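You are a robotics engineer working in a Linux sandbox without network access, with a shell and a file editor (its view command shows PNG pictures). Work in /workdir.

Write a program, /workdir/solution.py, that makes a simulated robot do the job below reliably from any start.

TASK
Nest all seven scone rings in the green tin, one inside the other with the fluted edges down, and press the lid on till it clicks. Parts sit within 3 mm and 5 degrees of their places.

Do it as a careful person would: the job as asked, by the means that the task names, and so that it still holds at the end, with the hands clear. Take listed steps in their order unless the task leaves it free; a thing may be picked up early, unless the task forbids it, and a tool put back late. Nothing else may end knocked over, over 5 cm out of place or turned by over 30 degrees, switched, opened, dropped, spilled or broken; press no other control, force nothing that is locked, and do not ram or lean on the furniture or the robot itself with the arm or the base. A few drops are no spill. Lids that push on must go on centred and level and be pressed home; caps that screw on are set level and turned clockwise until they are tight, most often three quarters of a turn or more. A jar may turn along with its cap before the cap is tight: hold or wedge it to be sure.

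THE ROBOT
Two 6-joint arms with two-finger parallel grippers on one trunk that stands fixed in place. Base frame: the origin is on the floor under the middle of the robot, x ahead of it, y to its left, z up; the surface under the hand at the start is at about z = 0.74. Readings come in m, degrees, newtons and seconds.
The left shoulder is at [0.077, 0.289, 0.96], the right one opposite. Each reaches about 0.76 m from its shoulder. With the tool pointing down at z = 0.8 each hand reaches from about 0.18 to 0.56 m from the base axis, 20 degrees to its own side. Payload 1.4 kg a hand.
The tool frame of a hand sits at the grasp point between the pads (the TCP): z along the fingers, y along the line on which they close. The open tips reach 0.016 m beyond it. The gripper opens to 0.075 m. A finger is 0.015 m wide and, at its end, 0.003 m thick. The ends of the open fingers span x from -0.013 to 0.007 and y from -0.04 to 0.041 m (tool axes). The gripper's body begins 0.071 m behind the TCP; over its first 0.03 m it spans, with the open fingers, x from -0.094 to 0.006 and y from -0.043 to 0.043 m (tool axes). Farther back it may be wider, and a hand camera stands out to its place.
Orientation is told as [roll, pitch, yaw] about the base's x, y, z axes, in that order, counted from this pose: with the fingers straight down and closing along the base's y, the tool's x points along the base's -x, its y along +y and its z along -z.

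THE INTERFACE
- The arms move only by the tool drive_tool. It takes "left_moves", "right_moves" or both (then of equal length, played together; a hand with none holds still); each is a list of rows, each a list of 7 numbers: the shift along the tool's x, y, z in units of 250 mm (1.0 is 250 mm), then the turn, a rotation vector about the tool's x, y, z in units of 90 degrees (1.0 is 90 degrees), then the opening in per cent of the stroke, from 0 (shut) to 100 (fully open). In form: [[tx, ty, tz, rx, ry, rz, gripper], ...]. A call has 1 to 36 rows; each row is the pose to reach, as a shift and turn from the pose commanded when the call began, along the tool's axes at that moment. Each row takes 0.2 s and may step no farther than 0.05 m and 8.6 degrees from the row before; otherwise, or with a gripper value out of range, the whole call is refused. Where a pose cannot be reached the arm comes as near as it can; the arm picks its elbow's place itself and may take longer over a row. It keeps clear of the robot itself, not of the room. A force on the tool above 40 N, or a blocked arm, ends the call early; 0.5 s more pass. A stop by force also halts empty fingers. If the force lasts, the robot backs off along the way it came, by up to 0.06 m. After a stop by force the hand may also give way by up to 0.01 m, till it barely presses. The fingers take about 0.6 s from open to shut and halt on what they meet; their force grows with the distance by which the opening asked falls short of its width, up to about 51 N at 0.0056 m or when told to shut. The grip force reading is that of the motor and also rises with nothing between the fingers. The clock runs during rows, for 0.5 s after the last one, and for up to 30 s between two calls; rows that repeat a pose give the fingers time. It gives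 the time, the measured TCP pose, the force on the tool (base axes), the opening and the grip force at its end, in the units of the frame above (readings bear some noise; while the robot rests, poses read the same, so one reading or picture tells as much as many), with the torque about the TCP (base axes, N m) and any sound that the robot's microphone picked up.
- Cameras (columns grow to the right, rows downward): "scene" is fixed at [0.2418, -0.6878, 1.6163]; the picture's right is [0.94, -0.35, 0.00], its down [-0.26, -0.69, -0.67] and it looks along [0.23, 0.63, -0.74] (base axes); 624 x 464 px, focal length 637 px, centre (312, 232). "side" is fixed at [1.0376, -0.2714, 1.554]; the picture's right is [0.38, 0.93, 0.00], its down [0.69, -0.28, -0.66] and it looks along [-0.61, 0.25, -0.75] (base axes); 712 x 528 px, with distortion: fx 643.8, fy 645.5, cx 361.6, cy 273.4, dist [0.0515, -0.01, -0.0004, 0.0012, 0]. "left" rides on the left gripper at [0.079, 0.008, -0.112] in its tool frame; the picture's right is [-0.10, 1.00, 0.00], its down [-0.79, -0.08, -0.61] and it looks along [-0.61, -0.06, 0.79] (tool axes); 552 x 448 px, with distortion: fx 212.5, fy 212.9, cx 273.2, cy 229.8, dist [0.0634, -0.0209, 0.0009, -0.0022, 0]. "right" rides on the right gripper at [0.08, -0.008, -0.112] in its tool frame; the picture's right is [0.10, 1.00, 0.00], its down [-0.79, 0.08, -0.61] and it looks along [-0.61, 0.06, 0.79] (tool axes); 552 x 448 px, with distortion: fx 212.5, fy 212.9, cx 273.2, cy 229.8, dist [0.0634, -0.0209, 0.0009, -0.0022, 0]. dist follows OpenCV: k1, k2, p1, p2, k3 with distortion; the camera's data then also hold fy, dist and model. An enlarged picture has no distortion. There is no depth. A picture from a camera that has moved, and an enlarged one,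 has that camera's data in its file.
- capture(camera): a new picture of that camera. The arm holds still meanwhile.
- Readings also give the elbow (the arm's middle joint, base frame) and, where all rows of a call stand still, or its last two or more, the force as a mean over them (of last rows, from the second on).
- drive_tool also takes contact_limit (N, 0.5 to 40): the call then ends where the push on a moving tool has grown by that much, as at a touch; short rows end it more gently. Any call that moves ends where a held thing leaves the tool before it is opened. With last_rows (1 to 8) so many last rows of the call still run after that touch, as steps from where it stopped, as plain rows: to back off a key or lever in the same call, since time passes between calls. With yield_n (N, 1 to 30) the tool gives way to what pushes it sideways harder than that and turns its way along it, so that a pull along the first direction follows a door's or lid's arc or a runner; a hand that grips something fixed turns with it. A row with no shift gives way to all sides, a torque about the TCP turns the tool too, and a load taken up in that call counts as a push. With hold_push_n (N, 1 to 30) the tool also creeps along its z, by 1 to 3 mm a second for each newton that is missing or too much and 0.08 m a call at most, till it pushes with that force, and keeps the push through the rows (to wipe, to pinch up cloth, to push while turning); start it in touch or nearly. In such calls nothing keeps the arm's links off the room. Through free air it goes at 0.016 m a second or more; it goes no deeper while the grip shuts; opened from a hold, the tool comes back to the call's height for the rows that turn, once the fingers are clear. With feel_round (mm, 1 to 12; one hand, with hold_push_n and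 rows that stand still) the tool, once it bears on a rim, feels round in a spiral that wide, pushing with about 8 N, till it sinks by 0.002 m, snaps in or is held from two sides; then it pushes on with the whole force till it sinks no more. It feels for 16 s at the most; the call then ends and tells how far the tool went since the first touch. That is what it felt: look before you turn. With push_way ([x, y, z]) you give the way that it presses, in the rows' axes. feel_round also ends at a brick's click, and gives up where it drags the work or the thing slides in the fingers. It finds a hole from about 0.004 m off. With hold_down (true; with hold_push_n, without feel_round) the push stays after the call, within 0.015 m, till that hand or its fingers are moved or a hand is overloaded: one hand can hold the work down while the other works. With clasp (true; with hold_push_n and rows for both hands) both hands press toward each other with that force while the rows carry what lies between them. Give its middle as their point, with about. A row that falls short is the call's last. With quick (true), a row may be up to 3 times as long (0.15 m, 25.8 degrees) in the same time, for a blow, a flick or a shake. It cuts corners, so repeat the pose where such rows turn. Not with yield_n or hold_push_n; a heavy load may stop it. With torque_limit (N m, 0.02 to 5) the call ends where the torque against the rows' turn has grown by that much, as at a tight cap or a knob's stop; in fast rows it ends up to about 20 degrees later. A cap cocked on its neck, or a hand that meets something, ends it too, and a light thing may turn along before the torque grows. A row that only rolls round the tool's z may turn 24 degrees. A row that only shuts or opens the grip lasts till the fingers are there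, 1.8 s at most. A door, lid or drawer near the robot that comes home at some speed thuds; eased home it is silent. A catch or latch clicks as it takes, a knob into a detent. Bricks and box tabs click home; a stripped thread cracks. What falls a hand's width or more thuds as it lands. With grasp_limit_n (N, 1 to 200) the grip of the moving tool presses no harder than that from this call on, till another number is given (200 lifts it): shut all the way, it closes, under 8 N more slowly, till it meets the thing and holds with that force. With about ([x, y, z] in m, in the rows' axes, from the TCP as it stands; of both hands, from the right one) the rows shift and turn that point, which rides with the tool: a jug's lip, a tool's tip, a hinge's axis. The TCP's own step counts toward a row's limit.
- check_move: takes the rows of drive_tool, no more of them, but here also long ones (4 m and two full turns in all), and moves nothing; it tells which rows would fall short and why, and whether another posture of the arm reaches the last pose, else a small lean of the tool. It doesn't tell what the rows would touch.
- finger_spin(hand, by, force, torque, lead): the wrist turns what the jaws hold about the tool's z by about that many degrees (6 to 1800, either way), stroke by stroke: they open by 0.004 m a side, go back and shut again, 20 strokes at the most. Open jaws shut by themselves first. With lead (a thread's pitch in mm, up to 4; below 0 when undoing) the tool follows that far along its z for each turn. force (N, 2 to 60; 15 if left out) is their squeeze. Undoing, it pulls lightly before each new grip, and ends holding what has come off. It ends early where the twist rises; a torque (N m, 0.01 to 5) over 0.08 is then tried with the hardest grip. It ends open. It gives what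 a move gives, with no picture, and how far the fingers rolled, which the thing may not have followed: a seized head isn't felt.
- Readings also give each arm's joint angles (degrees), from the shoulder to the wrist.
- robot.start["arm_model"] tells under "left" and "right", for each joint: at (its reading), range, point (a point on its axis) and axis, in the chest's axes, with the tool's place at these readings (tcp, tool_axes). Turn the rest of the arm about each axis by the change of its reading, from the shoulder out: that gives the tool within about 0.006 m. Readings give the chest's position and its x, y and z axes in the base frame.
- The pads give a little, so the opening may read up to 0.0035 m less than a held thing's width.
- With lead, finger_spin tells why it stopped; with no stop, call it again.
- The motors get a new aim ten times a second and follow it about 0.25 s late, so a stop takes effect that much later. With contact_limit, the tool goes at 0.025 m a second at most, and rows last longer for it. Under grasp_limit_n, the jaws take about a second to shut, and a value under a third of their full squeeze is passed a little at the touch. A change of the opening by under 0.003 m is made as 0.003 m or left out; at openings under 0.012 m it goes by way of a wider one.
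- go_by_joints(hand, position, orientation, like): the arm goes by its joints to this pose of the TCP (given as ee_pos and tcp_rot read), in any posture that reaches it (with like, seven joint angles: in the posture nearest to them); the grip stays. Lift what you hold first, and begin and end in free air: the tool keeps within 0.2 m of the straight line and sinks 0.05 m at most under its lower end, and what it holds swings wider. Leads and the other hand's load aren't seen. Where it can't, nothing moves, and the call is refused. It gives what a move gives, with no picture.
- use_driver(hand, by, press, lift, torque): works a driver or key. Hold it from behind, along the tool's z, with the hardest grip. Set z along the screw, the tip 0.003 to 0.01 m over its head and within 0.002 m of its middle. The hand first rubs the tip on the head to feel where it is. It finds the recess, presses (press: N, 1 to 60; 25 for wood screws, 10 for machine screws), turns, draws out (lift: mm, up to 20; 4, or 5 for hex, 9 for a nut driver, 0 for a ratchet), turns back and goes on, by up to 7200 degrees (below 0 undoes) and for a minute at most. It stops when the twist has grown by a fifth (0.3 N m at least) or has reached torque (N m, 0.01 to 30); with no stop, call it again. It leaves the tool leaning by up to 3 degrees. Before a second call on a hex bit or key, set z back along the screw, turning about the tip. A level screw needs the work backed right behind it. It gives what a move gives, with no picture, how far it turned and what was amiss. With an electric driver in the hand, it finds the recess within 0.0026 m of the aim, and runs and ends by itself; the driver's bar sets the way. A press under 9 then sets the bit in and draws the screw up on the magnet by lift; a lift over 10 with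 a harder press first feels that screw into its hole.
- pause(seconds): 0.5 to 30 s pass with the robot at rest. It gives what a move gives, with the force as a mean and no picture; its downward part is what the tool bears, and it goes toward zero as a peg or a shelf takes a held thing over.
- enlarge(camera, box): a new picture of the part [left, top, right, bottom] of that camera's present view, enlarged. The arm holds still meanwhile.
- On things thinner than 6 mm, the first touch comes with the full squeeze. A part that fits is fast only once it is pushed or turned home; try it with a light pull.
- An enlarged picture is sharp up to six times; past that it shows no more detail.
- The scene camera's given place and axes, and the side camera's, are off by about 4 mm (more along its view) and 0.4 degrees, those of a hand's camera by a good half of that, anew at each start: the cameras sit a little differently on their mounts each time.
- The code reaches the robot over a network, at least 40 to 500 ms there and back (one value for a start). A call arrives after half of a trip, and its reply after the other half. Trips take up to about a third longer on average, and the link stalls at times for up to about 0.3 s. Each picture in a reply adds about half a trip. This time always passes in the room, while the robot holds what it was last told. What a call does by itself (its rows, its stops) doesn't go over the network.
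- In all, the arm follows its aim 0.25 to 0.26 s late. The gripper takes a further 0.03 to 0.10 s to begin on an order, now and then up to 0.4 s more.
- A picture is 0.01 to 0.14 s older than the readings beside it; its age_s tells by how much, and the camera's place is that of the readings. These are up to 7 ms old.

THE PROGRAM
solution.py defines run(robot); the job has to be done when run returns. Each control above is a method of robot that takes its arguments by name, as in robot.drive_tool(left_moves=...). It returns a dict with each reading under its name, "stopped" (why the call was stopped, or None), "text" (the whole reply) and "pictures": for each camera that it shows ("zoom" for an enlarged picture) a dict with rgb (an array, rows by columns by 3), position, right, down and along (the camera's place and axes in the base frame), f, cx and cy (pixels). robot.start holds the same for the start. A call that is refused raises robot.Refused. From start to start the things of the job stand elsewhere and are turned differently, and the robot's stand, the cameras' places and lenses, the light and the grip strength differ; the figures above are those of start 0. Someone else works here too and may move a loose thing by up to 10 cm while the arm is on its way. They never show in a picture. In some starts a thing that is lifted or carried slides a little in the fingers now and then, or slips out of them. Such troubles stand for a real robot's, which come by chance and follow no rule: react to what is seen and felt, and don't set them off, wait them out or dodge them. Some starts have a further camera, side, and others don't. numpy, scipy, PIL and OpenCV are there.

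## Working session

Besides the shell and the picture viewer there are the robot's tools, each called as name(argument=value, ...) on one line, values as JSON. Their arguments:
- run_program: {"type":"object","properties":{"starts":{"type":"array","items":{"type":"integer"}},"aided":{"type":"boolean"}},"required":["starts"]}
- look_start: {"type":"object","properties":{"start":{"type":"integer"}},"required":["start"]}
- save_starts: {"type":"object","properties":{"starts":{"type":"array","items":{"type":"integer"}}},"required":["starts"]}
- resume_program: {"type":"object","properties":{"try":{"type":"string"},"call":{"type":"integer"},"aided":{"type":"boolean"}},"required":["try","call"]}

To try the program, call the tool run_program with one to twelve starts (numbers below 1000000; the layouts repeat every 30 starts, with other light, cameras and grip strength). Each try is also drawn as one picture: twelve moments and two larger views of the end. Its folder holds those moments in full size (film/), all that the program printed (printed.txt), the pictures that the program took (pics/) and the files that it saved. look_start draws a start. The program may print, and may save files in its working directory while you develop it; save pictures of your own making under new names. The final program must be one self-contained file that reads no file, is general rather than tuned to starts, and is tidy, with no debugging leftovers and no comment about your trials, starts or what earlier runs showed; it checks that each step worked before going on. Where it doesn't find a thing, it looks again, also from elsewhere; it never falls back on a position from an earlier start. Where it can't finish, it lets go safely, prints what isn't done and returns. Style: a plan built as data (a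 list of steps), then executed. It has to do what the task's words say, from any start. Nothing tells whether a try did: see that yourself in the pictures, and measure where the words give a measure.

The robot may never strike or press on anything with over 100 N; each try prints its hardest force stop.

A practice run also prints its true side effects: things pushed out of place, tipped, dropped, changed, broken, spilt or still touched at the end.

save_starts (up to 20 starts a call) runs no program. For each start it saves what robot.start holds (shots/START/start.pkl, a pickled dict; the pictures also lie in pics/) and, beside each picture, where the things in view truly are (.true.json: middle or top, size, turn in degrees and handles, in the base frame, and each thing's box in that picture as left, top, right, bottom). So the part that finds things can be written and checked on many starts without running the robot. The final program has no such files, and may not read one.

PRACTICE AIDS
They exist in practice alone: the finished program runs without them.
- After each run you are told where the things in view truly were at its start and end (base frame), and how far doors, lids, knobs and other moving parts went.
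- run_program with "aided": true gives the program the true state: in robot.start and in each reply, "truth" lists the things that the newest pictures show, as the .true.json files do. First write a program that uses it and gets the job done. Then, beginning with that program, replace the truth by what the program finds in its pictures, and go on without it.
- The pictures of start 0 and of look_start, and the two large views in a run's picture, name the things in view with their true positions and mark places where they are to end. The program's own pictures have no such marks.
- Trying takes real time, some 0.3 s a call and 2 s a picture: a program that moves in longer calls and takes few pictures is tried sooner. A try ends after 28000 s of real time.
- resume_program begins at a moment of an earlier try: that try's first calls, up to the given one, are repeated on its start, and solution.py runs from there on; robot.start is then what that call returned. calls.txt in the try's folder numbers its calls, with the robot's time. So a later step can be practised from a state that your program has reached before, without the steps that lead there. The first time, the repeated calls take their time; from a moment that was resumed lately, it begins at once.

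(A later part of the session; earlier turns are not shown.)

```bash
cd /workdir && cat src/10_geo.py src/20_vision.py src/25_parts.py
```

```text
"""Nests seven scone rings in their tin, the largest first, and presses the lid on.

Lengths are in metres and angles in radians unless a name says otherwise. A pose is a 4 x 4 matrix in the base frame.
"""
import itertools
from dataclasses import dataclass

import cv2
import numpy as np
from scipy import ndimage

MM = 0.001
DEG = np.pi / 180
UP = np.array([0.0, 0.0, 1.0])
TABLE = 0.74

# The fingers, in tool axes: where they end, their edge that faces the camera, and how they grow from the tip up.
TIP_Z = 16 * MM
FINGER_FRONT = 6.5 * MM
FINGERTIP = np.array([FINGER_FRONT, 0, TIP_Z])
TIP_MIDDLE = UP * TIP_Z
FINGER_HEIGHTS = np.array([0.0, 26.7, 72.0]) * MM
FINGER_THICKNESS = np.array([2.95, 7.65, 27.0]) * MM
FINGER_BACK = np.array([-6.6, -28.1, -72.0]) * MM
STROKE = 75 * MM


# ------------------------------------------------------------------------------------------------------- geometry

def turn(vector):
    return cv2.Rodrigues(np.array(vector, float))[0]


def turn_vector(rotation):
    return cv2.Rodrigues(np.ascontiguousarray(rotation))[0].ravel()


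def frame(position, rotation=np.eye(3)):
    pose = np.eye(4)
    pose[:3, :3], pose[:3, 3] = rotation, position
    return pose


def moved(pose, shift, vector=(0, 0, 0)):
    """The pose shifted, and turned about its own origin, both along the base axes."""
    return frame(pose[:3, 3] + shift, turn(vector) @ pose[:3, :3])


def difference(goal, pose):
    """The shift and the turn that take the pose to the goal."""
    return np.r_[goal[:3, 3] - pose[:3, 3], turn_vector(goal[:3, :3] @ pose[:3, :3].T)]


def apply(pose, points):
    return points @ pose[:3, :3].T + pose[:3, 3]


def inverse(pose):
    return frame(-pose[:3, :3].T @ pose[:3, 3], pose[:3, :3].T)


def tool_axes(yaw, pitch=0.0, roll=0.0):
    return turn([0, 0, yaw]) @ turn([0, pitch, 0]) @ turn([roll, 0, 0]) @ np.diag([-1.0, 1.0, -1.0])


def bearing(vector):
    return np.arctan2(vector[1], vector[0])


def toward(angle):
    return np.array([np.cos(angle), np.sin(angle)])


def length(vector):
    return np.linalg.norm(vector, axis=-1)


def unit(vector):
    return vector / (length(vector)[..., None] + 1e-12)


def arc(radius, z, start, end, count=96):
    """Points on a level arc, as dense as `count` points round a whole circle."""
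    angles = np.linspace(start, end, max(round((end - start) * count / (2 * np.pi)), 4), endpoint=False)
    return np.c_[radius * toward(angles).T, np.full(len(angles), z)]


def circle(radius, z=0.0, count=96):
    return arc(radius, z, 0, 2 * np.pi, count)


def finger_section(height):
    """A finger's thickness and the x of its far edge at this height over its tip."""
    return np.interp(height, FINGER_HEIGHTS, FINGER_THICKNESS), np.interp(height, FINGER_HEIGHTS, FINGER_BACK)


def finger_corners(gap, side, heights):
    return np.array([[x, side * (gap / 2 + y), TIP_Z - height] for height in heights
                     for thickness, back in [finger_section(height)] for x in (FINGER_FRONT, back) for y in (0, thickness)])


# --------------------------------------------------------------------------------------------------------- vision

RIM = 1 * MM
PROFILE_STEP = 0.25 * MM


def soft(value, half):
    return value / (np.abs(value) + half)


def edge_response(kind, slope):
    """How much an outline of this kind shows. slope(d) gives brightness and greenness steps d further out."""
    if kind == "ring":
        inner, outer = (soft(side * (slope(-side * RIM) + slope(-side * RIM / 2))[..., 0], 0.3) for side in (1, -1))
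        return (np.maximum(inner, -0.3 * inner) + np.maximum(outer, -0.3 * outer)) / 2
    here = slope(0)
    bright, green = soft(here[..., 0], 0.25), soft(here[..., 1], 0.1)
    if kind == "tin":
        return 0.7 * np.maximum(green, 0) + 0.3 * np.abs(bright)
    if kind == "lid":
        return 0.5 * np.maximum(-green, 0) + 0.5 * np.maximum(bright, -0.4 * bright)
    return 0.6 * np.maximum(bright, -0.4 * bright) + 0.4 * np.maximum(green, 0)


def camera_pose(picture):
    u, _, vt = np.linalg.svd(np.c_[picture["right"], picture["down"], picture["along"]])
    return frame(picture["position"], u @ vt)


class View:
    """A picture with its camera's pose; a hand's picture also has the tool's pose at that moment."""

    def __init__(self, picture, pose=None, tool=None):
        self.picture, self.tool = picture, tool
        self.pose = camera_pose(picture) if pose is None else pose
        logs = np.log(picture["rgb"].astype(np.float32) + 20)
        self.layers = np.dstack([logs.mean(2), logs[..., 1] - logs[..., 0], logs[..., 1] - logs[..., 2]])
        self.clear = np.zeros(logs.shape[:2], np.uint8)
        self.clear[3:-3, 3:-3] = 1

    def depth(self, points):
        return np.maximum((points - self.pose[:3, 3]) @ self.pose[:3, 2], 2 * MM)

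    def project(self, points):
        picture = self.picture
        x, y = np.moveaxis((points - self.pose[:3, 3]) @ self.pose[:3, :2], -1, 0) / self.depth(points)
        if "dist" in picture:
            k1, k2, p1, p2, _ = picture["dist"]
            r = np.minimum(x * x + y * y, 3.0)
            k = 1 + k1 * r + k2 * r * r
            x, y = x * k + 2 * p1 * x * y + p2 * (r + 2 * x * x), y * k + p1 * (r + 2 * y * y) + 2 * p2 * x * y
        return np.stack([picture["cx"] + picture["f"] * x, picture["cy"] + picture.get("fy", picture["f"]) * y], -1) - 0.5

    def sample(self, pixels):
        return cv2.remap(self.layers, pixels.astype(np.float32), None, cv2.INTER_LINEAR, borderMode=cv2.BORDER_REPLICATE)

    def shows(self, pixels):
        return cv2.remap(self.clear, np.atleast_2d(pixels)[None].astype(np.float32) if pixels.ndim == 2
                         else pixels.astype(np.float32), None, cv2.INTER_NEAREST).reshape(pixels.shape[:-1]) > 0

    def cover(self, corners, margin=1.2 * MM):
        """Marks what the convex body with these corners hides."""
        hull = cv2.convexHull(np.clip(self.project(corners), -3e4, 3e4).round().astype(np.int32))
        width = 1 + 2 * round(margin * self.picture["f"] / self.depth(corners).max())
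        cv2.fillConvexPoly(self.clear, hull, 0)
        cv2.polylines(self.clear, [hull], True, 0, width)

    def cover_gripper(self, tool, gap):
        for side, heights in itertools.product((1, -1), (FINGER_HEIGHTS[:2], FINGER_HEIGHTS[1:])):
            self.cover(apply(tool, finger_corners(gap, side, heights)))
        reach = 36 * MM + gap / 2
        self.cover(apply(tool, np.array(list(itertools.product((-0.094, 0.008), (-reach, reach), (-0.056, -0.15))))))

    def across(self, kind, points, reach):
        """The response along the normals of an outline, whose points run anticlockwise as the camera sees them."""
        pixels = self.project(points)
        along = unit(np.gradient(pixels, axis=0))
        outward = np.c_[-along[:, 1], along[:, 0]]
        scale = self.picture["f"] / self.depth(points)
        steps = round((reach + 3 * MM) / PROFILE_STEP)
        offsets = np.arange(-steps, steps + 1) * PROFILE_STEP
        rays = pixels[:, None] + outward[:, None] * np.outer(scale, offsets)[..., None]
        profiles = sum(self.sample(rays + k * along[:, None]) for k in (-1.5, 0, 1.5)) / 3
        blur = max(1.2, 0.6 / np.median(scale) / PROFILE_STEP)
        slopes = ndimage.gaussian_filter1d(profiles, blur, axis=1, order=1, mode="nearest") * blur * 2.5
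        response = edge_response(kind, lambda d: np.roll(slopes, -round(d / PROFILE_STEP), axis=1))
        return pixels, outward / scale[:, None], offsets, response

    def responses(self, kind, points):
        """The responses right on an outline, at those of its points that are in view."""
        pixels, _, offsets, response = self.across(kind, points, 0)
        return response[:, np.abs(offsets) < 0.4 * MM].max(1)[self.shows(pixels)]

    def fit(self, kinds, outlines, spreads, windows):
        """The x that lays outlines(x) on the picture's edges, given how far each of its numbers may be from zero."""
        x, prior = np.zeros(len(spreads)), np.diag(1 / np.square(spreads))
        for window in np.array(windows) * MM:
            varied = [outlines(x + 1e-5 * axis) for axis in np.eye(len(x))]
            rows, misses, weights = [], [], []
            for index, (kind, points) in enumerate(zip(kinds, outlines(x))):
                pixels, normals, offsets, response = self.across(kind, points, window)
                best = (response * np.exp(-0.5 * (offsets / window) ** 2) * (np.abs(offsets) < 1.3 * window)).argmax(1)
                before, peak, after = (response[np.arange(len(best)), np.clip(best + k, 0, len(offsets) - 1)] for k in (-1, 0, 1))
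                fraction = np.clip(0.5 * (before - after) / np.minimum(before - 2 * peak + after, -1e-6), -1, 1)
                others = self.project(np.array([other[index] for other in varied]))
                rows.append(np.sum((others - pixels) * normals, -1).T / 1e-5)
                misses.append(offsets[best] + fraction * PROFILE_STEP)
                weights.append(self.shows(pixels) * np.clip((peak - 0.08) / 0.4, 0, 1))
            rows, misses, weights = np.vstack(rows), np.concatenate(misses), np.concatenate(weights)
            step = np.zeros(len(x))
            for scale in (1.0, 0.6, 0.4, 0.3, 0.3):
                trust = weights / (1 + ((misses - rows @ step) / (scale * window)) ** 2) ** 2 / (0.5 * MM) ** 2
                step = np.linalg.solve(rows.T @ (rows * trust[:, None]) + prior, rows.T @ (trust * misses) - prior @ x)
            x += step
        return x

    def fit_bead(self, outline, spreads):
        """Like fit, from close by and finer: centres outline(x) between the two edges of a ring's rolled rim."""
        x, prior = np.zeros(len(spreads)), np.diag(1 / np.square(spreads))
        offsets = np.arange(-30, 31) * RIM / 10
        for first in range(3):
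            points = outline(x)
            pixels = self.project(points)
            along = unit(np.gradient(pixels, axis=0))
            outward = np.c_[-along[:, 1], along[:, 0]]

            def shift(others):
                return np.sum((self.project(others) - pixels) * outward, -1) / 1e-5

            scale = np.abs(shift(points + 1e-5 * unit(np.cross(points - self.pose[:3, 3], np.gradient(points, axis=0)))))
            rows = np.array([shift(outline(x + 1e-5 * axis)) / scale for axis in np.eye(len(x))]).T
            rays = pixels[:, None] + outward[:, None] * np.outer(scale, offsets)[..., None]
            profiles = sum(self.sample(rays + k * along[:, None]) for k in range(-2, 3)) / 5
            blur = 1.2 / np.median(scale) / (RIM / 10)
            slopes = ndimage.gaussian_filter1d(profiles, blur, axis=1, order=1, mode="nearest") * blur * 2.5
            edges = soft(length(slopes * [1, 1.4, 1.4]), 0.02)
            seen, step = self.shows(pixels), np.zeros(len(x))
            likelihood = np.exp(4 * sum(ndimage.shift(edges, (0, side * 9.5), order=1, mode="nearest") for side in (1, -1)))
            for width in np.repeat((0.5, 0.4, 0.3, 0.2, 0.15)[first:], 4) * MM:
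                weights = likelihood * np.exp(-0.5 * ((offsets - (rows @ step)[:, None]) / width) ** 2) + 1e-30
                misses, trust = weights @ offsets / weights.sum(1), seen / (0.25 * MM) ** 2
                step = np.linalg.solve(rows.T @ (rows * trust[:, None]) + prior, rows.T @ (trust * misses) - prior @ x)
            x += step
        return x

    def flatten(self, plane, half, cell):
        """The picture as seen square on to a plane, around that plane's origin, and where it is in view."""
        axis = np.arange(-round(half / cell), round(half / cell) + 1) * cell
        points = apply(plane, np.dstack([*np.meshgrid(axis, axis), np.zeros((len(axis),) * 2)]))
        pixels = self.project(points)
        return self.sample(pixels), self.shows(pixels) & (self.depth(points) > 0.05), axis

    def circles(self, kind, radii, plane, half, cell=0.5 * MM, count=3):
        """For each radius the likeliest circles of this kind in a plane: lists of (score, centre)."""
        pad = int((max(radii) + 2 * RIM) / cell) + 2
        layers, seen, axis = self.flatten(plane, half + pad * cell, cell)
        blur = max(0.8, 0.6 * self.depth(plane[:3, 3]) / self.picture["f"] / cell)
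        dx, dy = (ndimage.gaussian_filter(layers[..., :2], (blur, blur, 0), order=order) * blur * 2.5
                  for order in ((0, 1, 0), (1, 0, 0)))

        def shifted(image, offset):
            matrix = np.float32([[1, 0, offset[0] / cell], [0, 1, offset[1] / cell]])
            return cv2.warpAffine(image, matrix, image.shape[1::-1], flags=cv2.INTER_LINEAR | cv2.WARP_INVERSE_MAP)

        size = len(axis) - 2 * pad
        sums, counts = np.zeros((2, len(radii), size, size), np.float32)
        for angle in np.arange(48) * np.pi / 24:
            c, s = toward(angle).astype(np.float32)
            slope = dx * c + dy * s
            response = edge_response(kind, lambda d: shifted(slope, d * toward(angle)) if d else slope)
            response = (response - 0.6 * np.abs(soft(dy[..., 0] * c - dx[..., 0] * s, 0.25))) * seen
            for index, radius in enumerate(radii):
                i, j = np.round(pad + radius * toward(angle) / cell).astype(int)
                sums[index] += response[j:j + size, i:i + size]
                counts[index] += seen[j:j + size, i:i + size]
        found = []
        for scores in sums / np.sqrt(48 * np.maximum(counts, 24)):
            rows, columns = np.nonzero(scores == cv2.dilate(scores, np.ones((9, 9), np.uint8)))
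            best = np.argsort(-scores[rows, columns])[:count]
            found.append([(float(scores[r, c]), apply(plane, np.array([axis[c + pad], axis[r + pad], 0])))
                          for r, c in zip(rows[best], columns[best])])
        return found


def distinct(candidates, apart=0.01):
    """Of (score, point) pairs, the best ones that lie apart, the very best first."""
    kept = []
    for score, point in sorted(candidates, key=lambda candidate: -candidate[0]):
        if all(length(point - other) > apart for _, other in kept):
            kept.append((score, point))
    return kept


def finger_outlines(gap):
    """The edges of the open fingers that stand out against the table, in tool axes."""
    outlines = []
    for side in (1, -1):
        def point(height, back, outer):
            thickness, far = finger_section(height)
            return np.array([far if back else FINGER_FRONT, side * (gap / 2 + (thickness if outer else 0.025 * height)), TIP_Z - height])
        tip = np.linspace(point(0, False, True), point(0, False, False), 9)[3:7]
        edges = [np.linspace(point(56 * MM, False, True), point(30 * MM, False, True), 12),
                 np.linspace(point(24 * MM, False, True), point(2 * MM, False, True), 14), tip,
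                 np.linspace(point(0, False, False), point(0, True, False), 8)[1:-1],
                 np.linspace(point(3 * MM, True, False), point(26 * MM, True, False), 12)]
        outlines += [edge[::side] for edge in edges]
    return outlines


def enlarged(robot, camera, whole, points):
    """An enlarged picture that holds these points, which the view `whole` of that camera locates."""
    size = np.array(whole.clear.shape[::-1])
    pixels = np.clip(whole.project(points), 0, size)
    half = size * np.clip(np.max(np.ptp(pixels, axis=0) / size), 1 / 5, 1) / 2
    middle = np.clip((pixels.min(0) + pixels.max(0)) / 2, half, size - half)
    box = np.r_[middle - half, middle + half].round().astype(int).tolist()
    return robot.enlarge(camera=camera, box=box)["pictures"]["zoom"]


def mosaic(robot, camera, split):
    """A sharp picture of all that a camera sees, pieced together from enlarged ones."""
    whole = robot.start["pictures"][camera]
    size = np.array(whole["rgb"].shape[1::-1])
    picture = {key: split * whole[key] for key in ("f", "cx", "cy")}
    picture["rgb"] = np.zeros((*split * size[::-1], 3), np.uint8)
    for corner in np.array(list(itertools.product(range(split), repeat=2))):
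        box = np.clip([corner * size // split - 4, (corner + 1) * size // split + 4], 0, size)
        tile = robot.enlarge(camera=camera, box=box.ravel().tolist())["pictures"]["zoom"]
        scale = picture["f"] / tile["f"]
        shift = [picture[key] - scale * tile[key] + (scale - 1) / 2 for key in ("cx", "cy")]
        cv2.warpAffine(tile["rgb"], np.c_[np.eye(2) * scale, shift], (split * size).tolist(), picture["rgb"],
                       borderMode=cv2.BORDER_TRANSPARENT)
    return {**tile, **picture}
# ---------------------------------------------------------------------------------------------------------- parts

TIN_FLOOR = 4 * MM
LABEL_TOP, LABEL_BOTTOM = 27.3 * MM, 3 * MM
KNOB_WIDTH = 23 * MM
LID_SHUT = 31.5 * MM


@dataclass(eq=False)
class Part:
    """A round thing. Its frame sits in the middle of its foot; rim is the radius and the height of its top edge.

    A sighting of it counts if it has enough_support. Its level and tilt differ from the table's only if it lies on others.
    """
    name: str
    kind: str
    radius: float
    height: float
    rim: tuple
    enough_support: float
    place: np.ndarray = None
    level: float = TABLE
    tilt: tuple = (0, 0, 0)

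    @property
    def foot(self):
        return np.r_[self.place, self.level]

    @property
    def hub(self):
        """The middle of the rim."""
        return UP * self.rim[1]

    def bounds(self, pose, margin=12 * MM):
        return apply(pose, np.vstack([circle(self.radius + margin, z, 12) for z in (0, self.height)]))

    def displaced(self, pose, x):
        """The pose shifted by x[:3] and tilted by x[3:5] about the middle of the rim."""
        pivot = frame(self.hub)
        return moved(pose @ pivot, x[:3], [x[3], x[4], 0]) @ inverse(pivot)

    def edges(self, eye):
        """The kinds and the points of the outlines that an eye sees, all in the part's frame."""
        near = bearing(eye)
        if self.kind == "ring":
            return [("ring", circle(*self.rim))]
        side = np.arccos(min(self.radius / length(eye[:2]), 0.9))
        if self.kind == "lid":
            return [("lid", arc(*self.rim, near + side, near - side + 2 * np.pi)),
                    ("lid", arc(self.rim[0], 0, near - side, near + side))]
        return [("tin", circle(*self.rim))] + [(kind, arc(self.radius, z, near - 0.85 * side, near + 0.85 * side))
                                               for kind, z in (("lid", LABEL_TOP), ("tin", LABEL_BOTTOM))]

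    def hide(self, view, pose):
        """Marks what the part hides in a view."""
        top, bottom = (apply(pose, circle(self.radius, z, 24)) for z in (self.rim[1], 0))
        if self.kind == "lid":
            view.cover(np.vstack([top, bottom]), 2 * MM)
        else:
            for index in range(24):
                view.cover(np.vstack([top[[index - 1, index]], bottom[[index - 1, index]]]), 2 * MM)


def scone_ring(diameter):
    radius, height = diameter * MM / 2, 32 * MM
    return Part(f"the {diameter} mm ring", "ring", radius, height, (radius - RIM, height - RIM), 0.48 - radius / 0.3)


@dataclass
class Sighting:
    """Where a part's foot is, how well the picture bears that out, and where the rings inside it stand."""
    pose: np.ndarray
    support: float
    inside: dict

    @property
    def point(self):
        return self.pose[:3, 3]


def refine(view, part, guess, spread=4 * MM, tilt=0.8 * DEG, inside=None, windows=(2.5, 1.5, 1, 0.7)):
    """Fits a part's outlines to a view. `inside` gives rings in it with their offsets and how sure those are."""
    inside = inside or {}
    eye = apply(inverse(guess), view.pose[:3, 3])
    edges = part.edges(eye)
    own = len(edges)
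    for ring, (offset, _) in inside.items():
        rim = arc(*ring.rim, bearing(eye), bearing(eye) + 2 * np.pi) + apply(inverse(guess), guess[:3, 3] + np.r_[offset, TIN_FLOOR])
        crossing = rim + (eye - rim) * (part.height - rim[0, 2]) / (eye[2] - rim[0, 2])
        edges.append(("ring", rim[length(crossing[:, :2]) < part.rim[0] - RIM]))

    def outlines(x):
        body = part.displaced(guess, x)
        shifts = np.vstack([np.zeros((own, 2)), x[5:].reshape(-1, 2)])
        return [apply(body, points) + np.r_[shift, 0] for (_, points), shift in zip(edges, shifts)]

    kinds = [kind for kind, _ in edges]
    spreads = np.r_[np.broadcast_to(spread, 3), tilt, tilt, np.repeat([doubt for _, doubt in inside.values()], 2)]
    x = view.fit(kinds, outlines, spreads, windows)
    responses = [view.responses(kind, points) for kind, points in zip(kinds, outlines(x))]
    return Sighting(part.displaced(guess, x), mean_support(np.concatenate(responses[:own]), 30),
                    {ring: (offset + shift, mean_support(seen, 12)) for (ring, (offset, _)), shift, seen
                     in zip(inside.items(), x[5:].reshape(-1, 2), responses[own:])})


def sharpen(view, part, pose, tilt):
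    """A part's pose with its distance from the camera measured as well as can be."""
    if part.kind != "ring":
        return pose
    rim = circle(part.rim[0] + 0.1 * MM, part.rim[1], 160)
    return part.displaced(pose, view.fit_bead(lambda x: apply(part.displaced(pose, x), rim), [4 * MM] * 3 + [tilt] * 2))


def mean_support(responses, least):
    return float(responses.sum() / max(len(responses), least))


def sight(view, part, guess, reach, rise=8 * MM, tilt=0.8 * DEG):
    """The best fit of a part within `reach` sideways and `rise` up or down from a guess."""
    eye = view.pose[:3, 3]
    plane = guess @ frame(part.hub)
    share = rise / abs((eye - plane[:3, 3]) @ plane[:3, 2])
    scales = 1 + np.linspace(-share, share, 1 + 2 * round(share * part.rim[0] / (0.8 * MM))) * (share * part.rim[0] > 0.4 * MM)
    found = view.circles(part.kind, part.rim[0] * scales, plane, reach, 0.5 * MM if reach < 0.04 else MM, 2)
    likeliest = sorted([(score, eye + (centre - eye) / scale) for scale, circles in zip(scales, found) for score, centre in circles],
                       key=lambda candidate: -candidate[0])[:3]
    guesses = [guess] + [moved(guess, centre - plane[:3, 3]) for _, centre in likeliest]
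    return max((refine(view, part, start, [4 * MM, 4 * MM, rise / 2], tilt) for start in guesses), key=lambda fit: fit.support)
```

```bash
cd /workdir && cat src/30_arm.py src/40_bench.py
```

```text
# ----------------------------------------------------------------------------------------------------------- arms

JOINT_MARGINS = np.array([[5, 5, 28, 6, 5, 5], [5, 5, 12, 6, 5, 5]]).T * DEG
STRAIGHT_ELBOW = 14 * DEG
NEAREST = 0.23
JOINT_DOUBT = 2.5 * DEG
MOST_ROWS = 36
ELBOW_PACE = 4.5 * DEG

# For each joint: how far friction leaves it behind its aim, the least step that it follows, and its stiffness in N m.
SLACK = np.array([0.16, 0.36, 0.17, 0.22, 0.22, 0.16]) * DEG
LEAST_STEP = np.array([0.1, 0.6, 0, 0, 0, 0.5]) * DEG
STIFFNESS = np.array([80, 80, 80, 10, 10, 10])
MISS_WEIGHTS = np.array([1, 1, 0.5, 0.04, 0.04, 0.02])
MOST_LEAD = 2 * MM


class Trouble(Exception):
    """A step did not go as planned."""


class Arm:
    """One arm. Its poses are true ones: the readings corrected by the joints' offsets, as far as they are known."""

    def __init__(self, robot, name):
        self.robot, self.name = robot, name
        start = robot.start
        model = {key: np.array(value) for key, value in start["arm_model"][name].items()}
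        chest = frame(start["chest position"], np.array(start["chest axes"]).T)
        self.real = length(model["axis"]) > 0.5
        self.points = apply(chest, model["point"][self.real])
        self.axes = model["axis"][self.real] @ chest[:3, :3].T
        self.limits = model["range"][self.real] * DEG
        self.model_joints = model["at"][self.real] * DEG
        self.model_pose = chest @ frame(model["tcp"], model["tool_axes"].T)
        self.base = self.points[0, :2]
        self.side = np.sign(self.base[1])
        self.offsets, self.doubt = np.zeros(6), np.eye(6) * JOINT_DOUBT ** 2
        self.take(start)
        self.aim, self.opening, self.push, self.lead = self.reading, STROKE, 0.0, np.zeros(3)
        self.stopped_short = False
        self.given_mount = inverse(self.reading) @ camera_pose(start["pictures"][name])
        self.mount = self.given_mount

    def chain(self, joints, spot=np.zeros(3)):
        """The tool's pose at these joint angles, and its Jacobian; both for a spot given in the tool's axes."""
        motion, axes, points = np.eye(4), [], []
        for axis, point, angle in zip(self.axes, self.points, joints - self.model_joints):
            axes.append(motion[:3, :3] @ axis)
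            points.append(apply(motion, point))
            rotation = turn(axis * angle)
            motion = motion @ frame(point - rotation @ point, rotation)
        pose = motion @ self.model_pose @ frame(spot)
        return pose, np.c_[np.cross(axes, pose[:3, 3] - np.array(points)), axes].T

    def solve(self, pose):
        """The joint angles with the elbow up that give this true pose, or None."""
        joints = np.array([0, 40, 80, 55, 90, 0]) * DEG
        joints[0] = bearing(pose[:2, 3] - self.base) * np.sign(self.axes[0, 2])
        for _ in range(20):
            reached, jacobian = self.chain(joints + self.offsets)
            miss = difference(pose, reached)
            if length(miss) < 0.5 * MM:
                return joints
            step = np.linalg.solve(jacobian.T @ jacobian + 1e-5 * np.eye(6), jacobian.T @ miss)
            joints = np.clip(joints + step / max(1, 2 * np.abs(step).max()), *self.limits.T)
            joints[2] = max(joints[2], STRAIGHT_ELBOW + 4 * DEG)
        return None

    def reaches(self, pose):
        joints = self.solve(pose)
        return joints is not None and np.all(np.abs(joints[:, None] - self.limits) > JOINT_MARGINS)

    def stance(self, point, lean=0.0, twist=0.0):
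        """The pose at this point with the fingers leaning away from the arm's base."""
        return frame(point, tool_axes(bearing(point[:2] - self.base) + twist, -lean))

    def polar(self, distance, angle, z, lean=0.0, twist=0.0):
        return self.stance(np.r_[self.base + distance * toward(angle), z], lean, twist)

    def error(self, joints, offsets=None):
        """The motion that takes a read pose to the true one."""
        return self.chain(joints + (self.offsets if offsets is None else offsets))[0] @ inverse(self.chain(joints)[0])

    @property
    def pose(self):
        return self.error(self.joints) @ self.reading

    @property
    def tip_height(self):
        return apply(self.pose, FINGERTIP)[2]

    def upright(self, foot, twist=0.0, tilt=(0, 0, 0)):
        """The pose of a part that stands at this point, with its x away from the arm's base but for the twist."""
        return frame(foot, turn(tilt) @ turn(UP * (bearing(foot[:2] - self.base) + twist)))

    def sensitivity(self, point):
        """How a point that the hand's camera sees, and the level there, move with the joints' offsets."""
        pose, jacobian = self.chain(self.joints + self.offsets)
        return np.vstack([jacobian[:3] + np.cross(jacobian[3:].T, point - pose[:3, 3]).T, jacobian[3:5]])

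    def learn(self, seen, foot, errors):
        """Corrects the offsets by a part that was seen in one pose and truly stands upright at `foot`."""
        rows = self.sensitivity(seen[:3, 3])
        gain = self.doubt @ rows.T @ np.linalg.inv(rows @ self.doubt @ rows.T + np.diag(np.square(errors)))
        step = gain @ np.r_[foot - seen[:3, 3], np.cross(seen[:3, 2], UP)[:2]]
        self.offsets, self.doubt = self.offsets + step, self.doubt - gain @ rows @ self.doubt
        return seen[:3, 3] + rows[:3] @ step

    def take(self, reply):
        roll, pitch, yaw = np.array(reply[self.name + "_tcp_rot"]) * DEG
        self.reading = frame(reply[self.name + "_ee_pos"], tool_axes(yaw, pitch, roll))
        self.joints = np.array(reply[self.name + "_joint angles"])[self.real] * DEG
        self.gap = reply[self.name + "_finger_gap"]
        self.force = np.array(reply[self.name + "_ft_force"])
        self.reply = reply

    def moves(self, aims, opening):
        steps = [inverse(self.aim) @ aim for aim in aims]
        rows = [[*step[:3, 3] / 0.25, *turn_vector(step[:3, :3]) / (90 * DEG), 100 * opening / STROKE] for step in steps]
        return {self.name + "_moves": np.array(rows).tolist()}

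    def can_go(self, *poses, opening):
        """Whether the robot itself finds the way through these poses free."""
        aims = self.route(poses, 0.04)
        aims = aims[::-1 - len(aims) // MOST_ROWS][::-1]
        return "fall short" not in self.robot.check_move(**self.moves(aims, opening))["text"]

    def drive(self, aims, opening=None):
        """Plays aims for the readings, one a row."""
        self.opening = self.opening if opening is None else float(np.clip(opening, 0, STROKE))
        for first in range(0, len(aims), MOST_ROWS):
            batch = aims[first:first + MOST_ROWS]
            self.take(self.robot.drive_tool(**self.moves(batch, self.opening)))
            self.aim = batch[-1]
            ended = self.reply["stopped"] or ("out of reach" if "out of reach" in self.reply["text"] else None)
            if ended:
                self.aim, self.push, self.stopped_short = self.reading, 0.0, True
                raise Trouble(f"the {self.name} arm stopped short ({ended})")

    def regain(self):
        """Commands the present pose anew; a stop leaves the commanded one unknown."""
        self.aim, self.lead = self.reading, np.zeros(3)
        self.take(self.robot.go_by_joints(hand=self.name, position=self.reply[self.name + "_ee_pos"],
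                                          orientation=self.reply[self.name + "_tcp_rot"], like=self.reply[self.name + "_joint angles"]))
        self.stopped_short = False

    def route(self, poses, pace):
        """Aims along straight lines through these true poses; the tool turns with its bearing from the base.

        The elbow is kept slow, or else the forearm would swing.
        """
        def radial(point):
            return turn(UP * bearing(point[:2] - self.base))

        aims, joints, sag = [self.aim], self.joints, np.clip(self.aim[2, 3] - self.reading[2, 3], 0, 12 * MM)
        for pose in poses:
            before, solution = joints, self.solve(pose)
            joints = before if solution is None else solution
            start, end = aims[-1], moved(inverse(self.error(joints)) @ pose, UP * sag)
            first, last = (radial(aim[:3, 3]).T @ aim[:3, :3] for aim in (start, end))
            points = np.linspace(start[:3, 3], end[:3, 3], 200)
            distances = length(points[:, :2] - self.base)
            widening = np.maximum(min(NEAREST, distances[0], distances[-1]) / distances, 1)
            points[:, :2] = self.base + (points[:, :2] - self.base) * widening[:, None]
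            path = [frame(point, radial(point) @ turn(turn_vector(last @ first.T) * share) @ first)
                    for point, share in zip(points, np.linspace(0, 1, len(points)))]
            steps = np.array([difference(*pair) for pair in zip(path[1:], path)])
            effort = np.r_[0, np.cumsum(np.maximum(length(steps[:, :3]) / pace, length(steps[:, 3:]) / (7 * DEG)))]
            marks = np.linspace(0, effort[-1], int(max(effort[-1], abs(joints - before)[2] / ELBOW_PACE)) + 2)[1:-1]
            aims += [path[index] for index in np.searchsorted(effort, marks)] + [end]
        return aims[1:]

    def go(self, *poses, opening=None, pace=0.04):
        aims, self.lead = self.route(poses, pace), np.zeros(3)
        self.drive(aims + aims[-1:], opening)

    def steer(self, goal, point=FINGERTIP, push=0.0):
        """Goes to a pose close by, placing a point of the tool best, and bears down there with `push` newtons.

        It aims beyond the goal by a lead that it learns from how far it falls short.
        """
        joints = self.joints + self.offsets
        target = moved(goal, self.lead) @ inverse(self.pose) @ self.chain(joints)[0] @ frame(point)
        free = np.ones(6, bool)
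        for _ in range(2):
            step = np.zeros(6)
            for _ in range(4):
                reached, jacobian = self.chain(joints + step, point)
                miss = difference(target, reached)
                step[free] += np.linalg.lstsq(jacobian[:, free] * MISS_WEIGHTS[:, None], miss * MISS_WEIGHTS, rcond=None)[0]
            free &= np.abs(step) >= LEAST_STEP
        count = 2 + int(max(length(goal[:3, 3] - self.pose[:3, 3]) / (8 * MM), np.abs(step).max() / (2 * DEG), abs(push - self.push) / 5))
        start = self.joints + SLACK * np.tanh(step / (0.1 * DEG))
        pushes, self.push = np.linspace(self.push, push, count + 1)[1:], push
        rows = start + np.outer(np.arange(1, count + 1) / count, step) - np.outer(pushes, jacobian[2] / STIFFNESS)
        aims = [self.chain(row)[0] @ inverse(self.chain(self.joints)[0]) @ self.reading for row in rows]
        self.drive(aims + aims[-1:])
        if not push:
            self.lead = np.clip(self.lead + (apply(goal, point) - apply(self.pose, point)) / 3, -MOST_LEAD, MOST_LEAD)

    def lift(self, height):
        self.steer(moved(self.pose, UP * height))

    def grip(self, opening):
        self.drive([self.aim] * 2, opening)

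    def look(self, points=None):
        """A view from the hand: enlarged around the given points, or else of everything."""
        if points is None:
            picture = mosaic(self.robot, self.name, 2)
        else:
            picture = enlarged(self.robot, self.name, View(self.robot.start["pictures"][self.name], self.pose @ self.mount), points)
        tool = self.error(self.joints) @ camera_pose(picture) @ inverse(self.given_mount)
        return View(picture, tool @ self.mount, tool)

    def mount_error(self):
        """How far the hand's camera sits from where it is thought to, by the open fingers in its picture."""
        edges = finger_outlines(self.gap)
        view = self.look(apply(self.pose, np.vstack(edges)))
        return view.fit(["finger"] * len(edges), lambda x: [apply(view.tool, edge - x) for edge in edges],
                        [4 * MM] * 3, (8, 5, 3, 2, 1, 0.7, 0.7))

    def inspect(self, points=None):
        """A view in which the gripper itself is masked."""
        view = self.look(points)
        view.cover_gripper(view.tool, self.gap)
        return view
# ------------------------------------------------------------------------------------------------ finding the parts

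FARTHEST = 0.8
TRAVEL_TIPS = TABLE + 0.09
LOOKOUT_Z = 0.93
HANDS_APART = 0.19
SURE_HINT, FAINT_HINT = 0.38, 0.15

# Places for a hand that has no work: distance from its base, bearing toward the robot's middle, and height.
OUT_OF_THE_PICTURE = {"left": (0.22, 35 * DEG, 0.96), "right": (0.22, 35 * DEG, 0.96)}
OUT_OF_THE_WAY = {"left": (0.2, 0, 0.96), "right": (0.2, -30 * DEG, 0.96)}


def facing(arm, distance, heading, place):
    """The high pose, so far from the arm's base on this heading, in which the hand's camera faces a place."""
    way = place - arm.base - (distance - 0.1) * toward(heading)
    lean = np.clip(np.arctan2(length(way), 0.27) - 20 * DEG, 0, 35 * DEG)
    return frame(np.r_[arm.base + distance * toward(heading), LOOKOUT_Z], tool_axes(bearing(way), -lean))


class Bench:
    """The arms, and what is known of the parts' places."""

    def __init__(self, robot):
        self.robot = robot
        self.arms = [Arm(robot, name) for name in ("left", "right")]
        self.tin = Part("the tin", "tin", 51 * MM, 40 * MM, (49.8 * MM, 39.8 * MM), 0.25)
        self.lid = Part("the lid", "lid", 55 * MM, 33 * MM, (54.5 * MM, 10.5 * MM), 0.22)
        self.rings = [scone_ring(diameter) for diameter in range(90, 20, -10)]
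        self.standing = [self.tin, *self.rings, self.lid]
        self.hints = {part: [] for part in self.standing}
        self.bare = []
        self.calibrated, self.parked, self.lost, self.faint = set(), set(), set(), set()

    def known(self, besides=None):
        return [part for part in self.standing if part.place is not None and part is not besides]

    def room(self, part, places):
        """The gap between the part, were it at these places, and its nearest neighbour."""
        gaps = [length(places - other.place) - other.radius - part.radius for other in self.known(part)]
        return np.min(gaps + [np.ones(places.shape[:-1])], axis=0)

    def free_spots(self, part):
        """Places with room for the part, where other parts have shown that there is bare table."""
        hull = cv2.convexHull(np.float32(self.bare))
        spots = np.array([spot for spot in itertools.product(np.arange(0.27, 0.75, 0.01), np.arange(-0.7, 0.7, 0.01))
                          if cv2.pointPolygonTest(hull, spot, True) > -0.02])
        return spots[self.room(part, spots) > 15 * MM]

    def nearest_arm(self, place):
        return min(self.arms, key=lambda arm: length(place - arm.base))

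    def other(self, arm):
        return self.arms[arm is self.arms[0]]

    def travel(self, arm, pose, opening=None):
        """Takes an empty hand to a pose, high over the parts."""
        def raised(low):
            rise, inward = UP * max(TRAVEL_TIPS - apply(low, FINGERTIP)[2], 0), np.r_[unit(arm.base - low[:2, 3]), 0]
            poses = [moved(low, rise + inward * nearer) for nearer in np.arange(0, 0.05, 0.01)]
            return next((high for high in poses if arm.reaches(high)), poses[0])

        self.parked.discard(arm)
        if arm.tip_height < TRAVEL_TIPS - 0.02:
            arm.go(raised(arm.pose), pace=0.02)
        arm.go(raised(pose), pose, opening=opening)

    def parking(self, arm, parks=OUT_OF_THE_WAY):
        distance, inward, z = parks[arm.name]
        return arm.polar(distance, -arm.side * inward, z)

    def park(self, arm, parks=OUT_OF_THE_WAY):
        self.travel(arm, self.parking(arm, parks))
        if parks is OUT_OF_THE_WAY:
            self.parked.add(arm)

    def park_both(self, parks=OUT_OF_THE_WAY):
        for arm in sorted(self.arms, key=lambda arm: arm.side * arm.pose[1, 3]):
            if not (arm in self.parked and parks is OUT_OF_THE_WAY):
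                self.park(arm, parks)

    def use(self, arm):
        """Clears the way for this arm, and calibrates it before its first work."""
        if self.other(arm) not in self.parked:
            self.park(self.other(arm))
        if arm not in self.calibrated:
            self.calibrate(arm)

    def note_hints(self, view, parts, middle, half):
        """Adds the places where a view suggests these parts; a place that two views suggest gains."""
        for kind in ("ring", "tin", "lid"):
            group = [part for part in parts if part.kind == kind]
            if not group:
                continue
            plane = frame(np.r_[middle, TABLE + group[0].rim[1]])
            for part, circles in zip(group, view.circles(kind, [part.rim[0] for part in group], plane, half, MM, 4)):
                old = self.hints[part]
                new = [(score, centre[:2]) for score, centre in circles
                       if score > FAINT_HINT and length(centre[:2] - self.nearest_arm(centre[:2]).base) < FARTHEST]
                both = [(max(a, b) + min(a, b) / 3, (p + q) / 2) for a, p in old for b, q in new if length(p - q) < 0.025]
                self.hints[part] = distinct(old + new + both, 0.025)

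    def survey(self, parts, parks):
        """Looks for these parts with the fixed cameras."""
        self.park_both(parks)
        self.hints.update({part: [] for part in parts})
        for camera in sorted(set(self.robot.start["pictures"]) - {arm.name for arm in self.arms}):
            self.note_hints(View(mosaic(self.robot, camera, 3)), parts, [0.5, 0.1], 0.6)

    def look_over(self):
        for parks in (OUT_OF_THE_PICTURE, OUT_OF_THE_WAY):
            missing = [part for part in self.standing if part.place is None]
            self.survey(missing, parks)
            for part in missing:
                if part is not self.lid and self.hints[part] and self.hints[part][0][0] > SURE_HINT:
                    part.place = self.hints[part].pop(0)[1]
            if len(self.known()) >= 4:
                return
        raise Trouble("the fixed cameras show too few of the parts")

    def lookout(self, arm, place, twist=0.0):
        """A high pose with a clear view of a place. The arm swings out no farther than parts are known to lie."""
        bearings = [bearing(spot - arm.base) for spot in self.bare + [part.place for part in self.known()]] + [0]
        heading = np.clip(bearing(place - arm.base), min(bearings), max(bearings))
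        for distance in np.linspace(np.clip(length(place - arm.base) - 0.07, 0.24, 0.5), 0.24, 6):
            pose = facing(arm, distance, heading, place) @ frame([0, 0, 0], turn(UP * twist))
            if arm.reaches(pose):
                break
        return pose

    def post(self, arm, place):
        """Sets an idle hand to watch a place from aside, clear of a hand that works there. Tells whether it could."""
        distance = np.clip(length(place - arm.base) - HANDS_APART - 0.02, NEAREST, 0.45)
        for heading in np.linspace(bearing(place - arm.base), 0, 6):
            pose = facing(arm, distance, heading, place)
            if length(pose[:2, 3] - place) > HANDS_APART and arm.reaches(pose):
                self.travel(arm, pose, 0)
                return True
        return False

    def glance(self, arm, part, place, twist=0.0):
        """Looks at a place from above. Returns where the part stands there, or None; what is seen tunes the arm."""
        self.travel(arm, self.lookout(arm, place, twist), STROKE)
        foot = np.r_[place, TABLE]
        rows = arm.sensitivity(foot)
        doubts = np.sqrt(np.diag(rows @ arm.doubt @ rows.T))
        reach = 25 * MM + 1.5 * doubts[:2].max()
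        view = arm.inspect(part.bounds(frame(foot), reach))
        seen = sight(view, part, frame(foot), reach, min(8 * MM + 2 * doubts[2], 20 * MM), 3 * DEG)
        if seen.support < part.enough_support or abs(seen.point[2] - TABLE) > 10 * MM + 2 * doubts[2]:
            return None
        tilt = 0.4 * DEG + 0.02 * DEG / part.radius
        sideways = 5 * MM if length(seen.point[:2] - place) < 12 * MM + 3 * doubts[:2].max() else 1.0
        return arm.learn(sharpen(view, part, seen.pose, 3 * DEG), foot, [sideways, sideways, 3 * MM, tilt, tilt])[:2]

    def confirms(self, arm, part, place):
        """Whether a look from another angle shows the part at the same place."""
        again = self.glance(arm, part, place, 30 * DEG)
        return again is not None and length(again - place) < 6 * MM

    def calibrate(self, arm):
        """Finds where the hand's camera sits, and the joints' offsets from how it sees the parts."""
        parts = sorted(self.known(self.lid), key=lambda part: length(part.place - arm.base))[:6]
        errors, twists = [], np.array([20, 0, -20]) * DEG
        for twist in twists:
            self.travel(arm, self.lookout(arm, parts[0].place, twist), STROKE)
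            errors.append(arm.mount_error())
        arm.mount = frame(np.median(errors, axis=0)) @ arm.mount
        sightings = 0
        for _, part, twist in zip(range(9), itertools.cycle(parts), itertools.cycle(twists[::-1])):
            sightings += self.glance(arm, part, part.place, twist) is not None
            if sightings == 4:
                return self.calibrated.add(arm)
        raise Trouble(f"the {arm.name} hand's camera does not show the parts where they should be")

    def scan(self, part, place):
        """Looks for a part all round a place with a hand's camera."""
        arm = self.nearest_arm(place)
        self.use(arm)
        self.travel(arm, self.lookout(arm, place), 0)
        self.hints[part] = []
        self.note_hints(arm.inspect(), [part], place, 0.3)

    def guesses(self, part):
        """Places where a part may be, from ever more thorough looks."""
        def hinted():
            hints, self.hints[part] = self.hints[part], []
            return [place for score, place in hints if score > SURE_HINT or self.room(part, place) > -5 * MM][:2]

        last = part.place
        if last is not None:
            yield last
            self.scan(part, last)
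        yield from hinted()
        for parks in (OUT_OF_THE_WAY, OUT_OF_THE_PICTURE):
            self.survey([part], parks)
            yield from hinted()
        for _, place in distinct([(other.radius, other.place) for other in self.known(part)] + [(0, spot) for spot in self.bare], 0.12):
            self.scan(part, place)
            yield from hinted()

    def find(self, part):
        """Makes sure of a part's place. What was thought to stand there counts as lost, unless it is a lookalike."""
        for guess in self.guesses(part):
            arm = self.nearest_arm(guess)
            self.use(arm)
            place = self.glance(arm, part, guess)
            if place is None or (part in self.faint and not self.confirms(arm, part, place)):
                continue
            gaps = {other: length(place - other.place) for other in self.known(part)}
            if all(max(gap, abs(other.radius - part.radius)) > 12 * MM for other, gap in gaps.items()):
                part.place = place
                self.lost |= {other for other, gap in gaps.items() if gap < other.radius + part.radius - 5 * MM}
                self.lost.discard(part)
                return self.bare.append(place)
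        if part not in self.faint:
            self.faint.add(part)
            part.enough_support *= 0.8
        raise Trouble(f"{part.name} is nowhere to be seen")

    def find_all(self):
        unknown = [part for part in self.standing if part.place is None]
        for part in sorted(self.known(), key=lambda part: part.place[1]) + unknown:
            self.find(part)
        for arm in set(self.arms) - self.calibrated:
            self.use(arm)

    def find_lost(self):
        for part in self.standing:
            if part in self.lost:
                self.find(part)

    def follow(self, arm, part, twist=0.0):
        """Where a standing part's foot is, each time from a new picture."""
        foot, reach, rise = part.foot, 22 * MM, 12 * MM
        while True:
            view = arm.inspect(part.bounds(frame(foot), reach))
            seen = sight(view, part, arm.upright(foot, twist, part.tilt), reach, rise)
            if seen.support < part.enough_support:
                raise Trouble(f"{part.name} is no longer where it was")
            foot, reach, rise = sharpen(view, part, seen.pose, 0.8 * DEG)[:3, 3], 10 * MM, 4 * MM
            part.place = foot[:2]
            yield foot
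```

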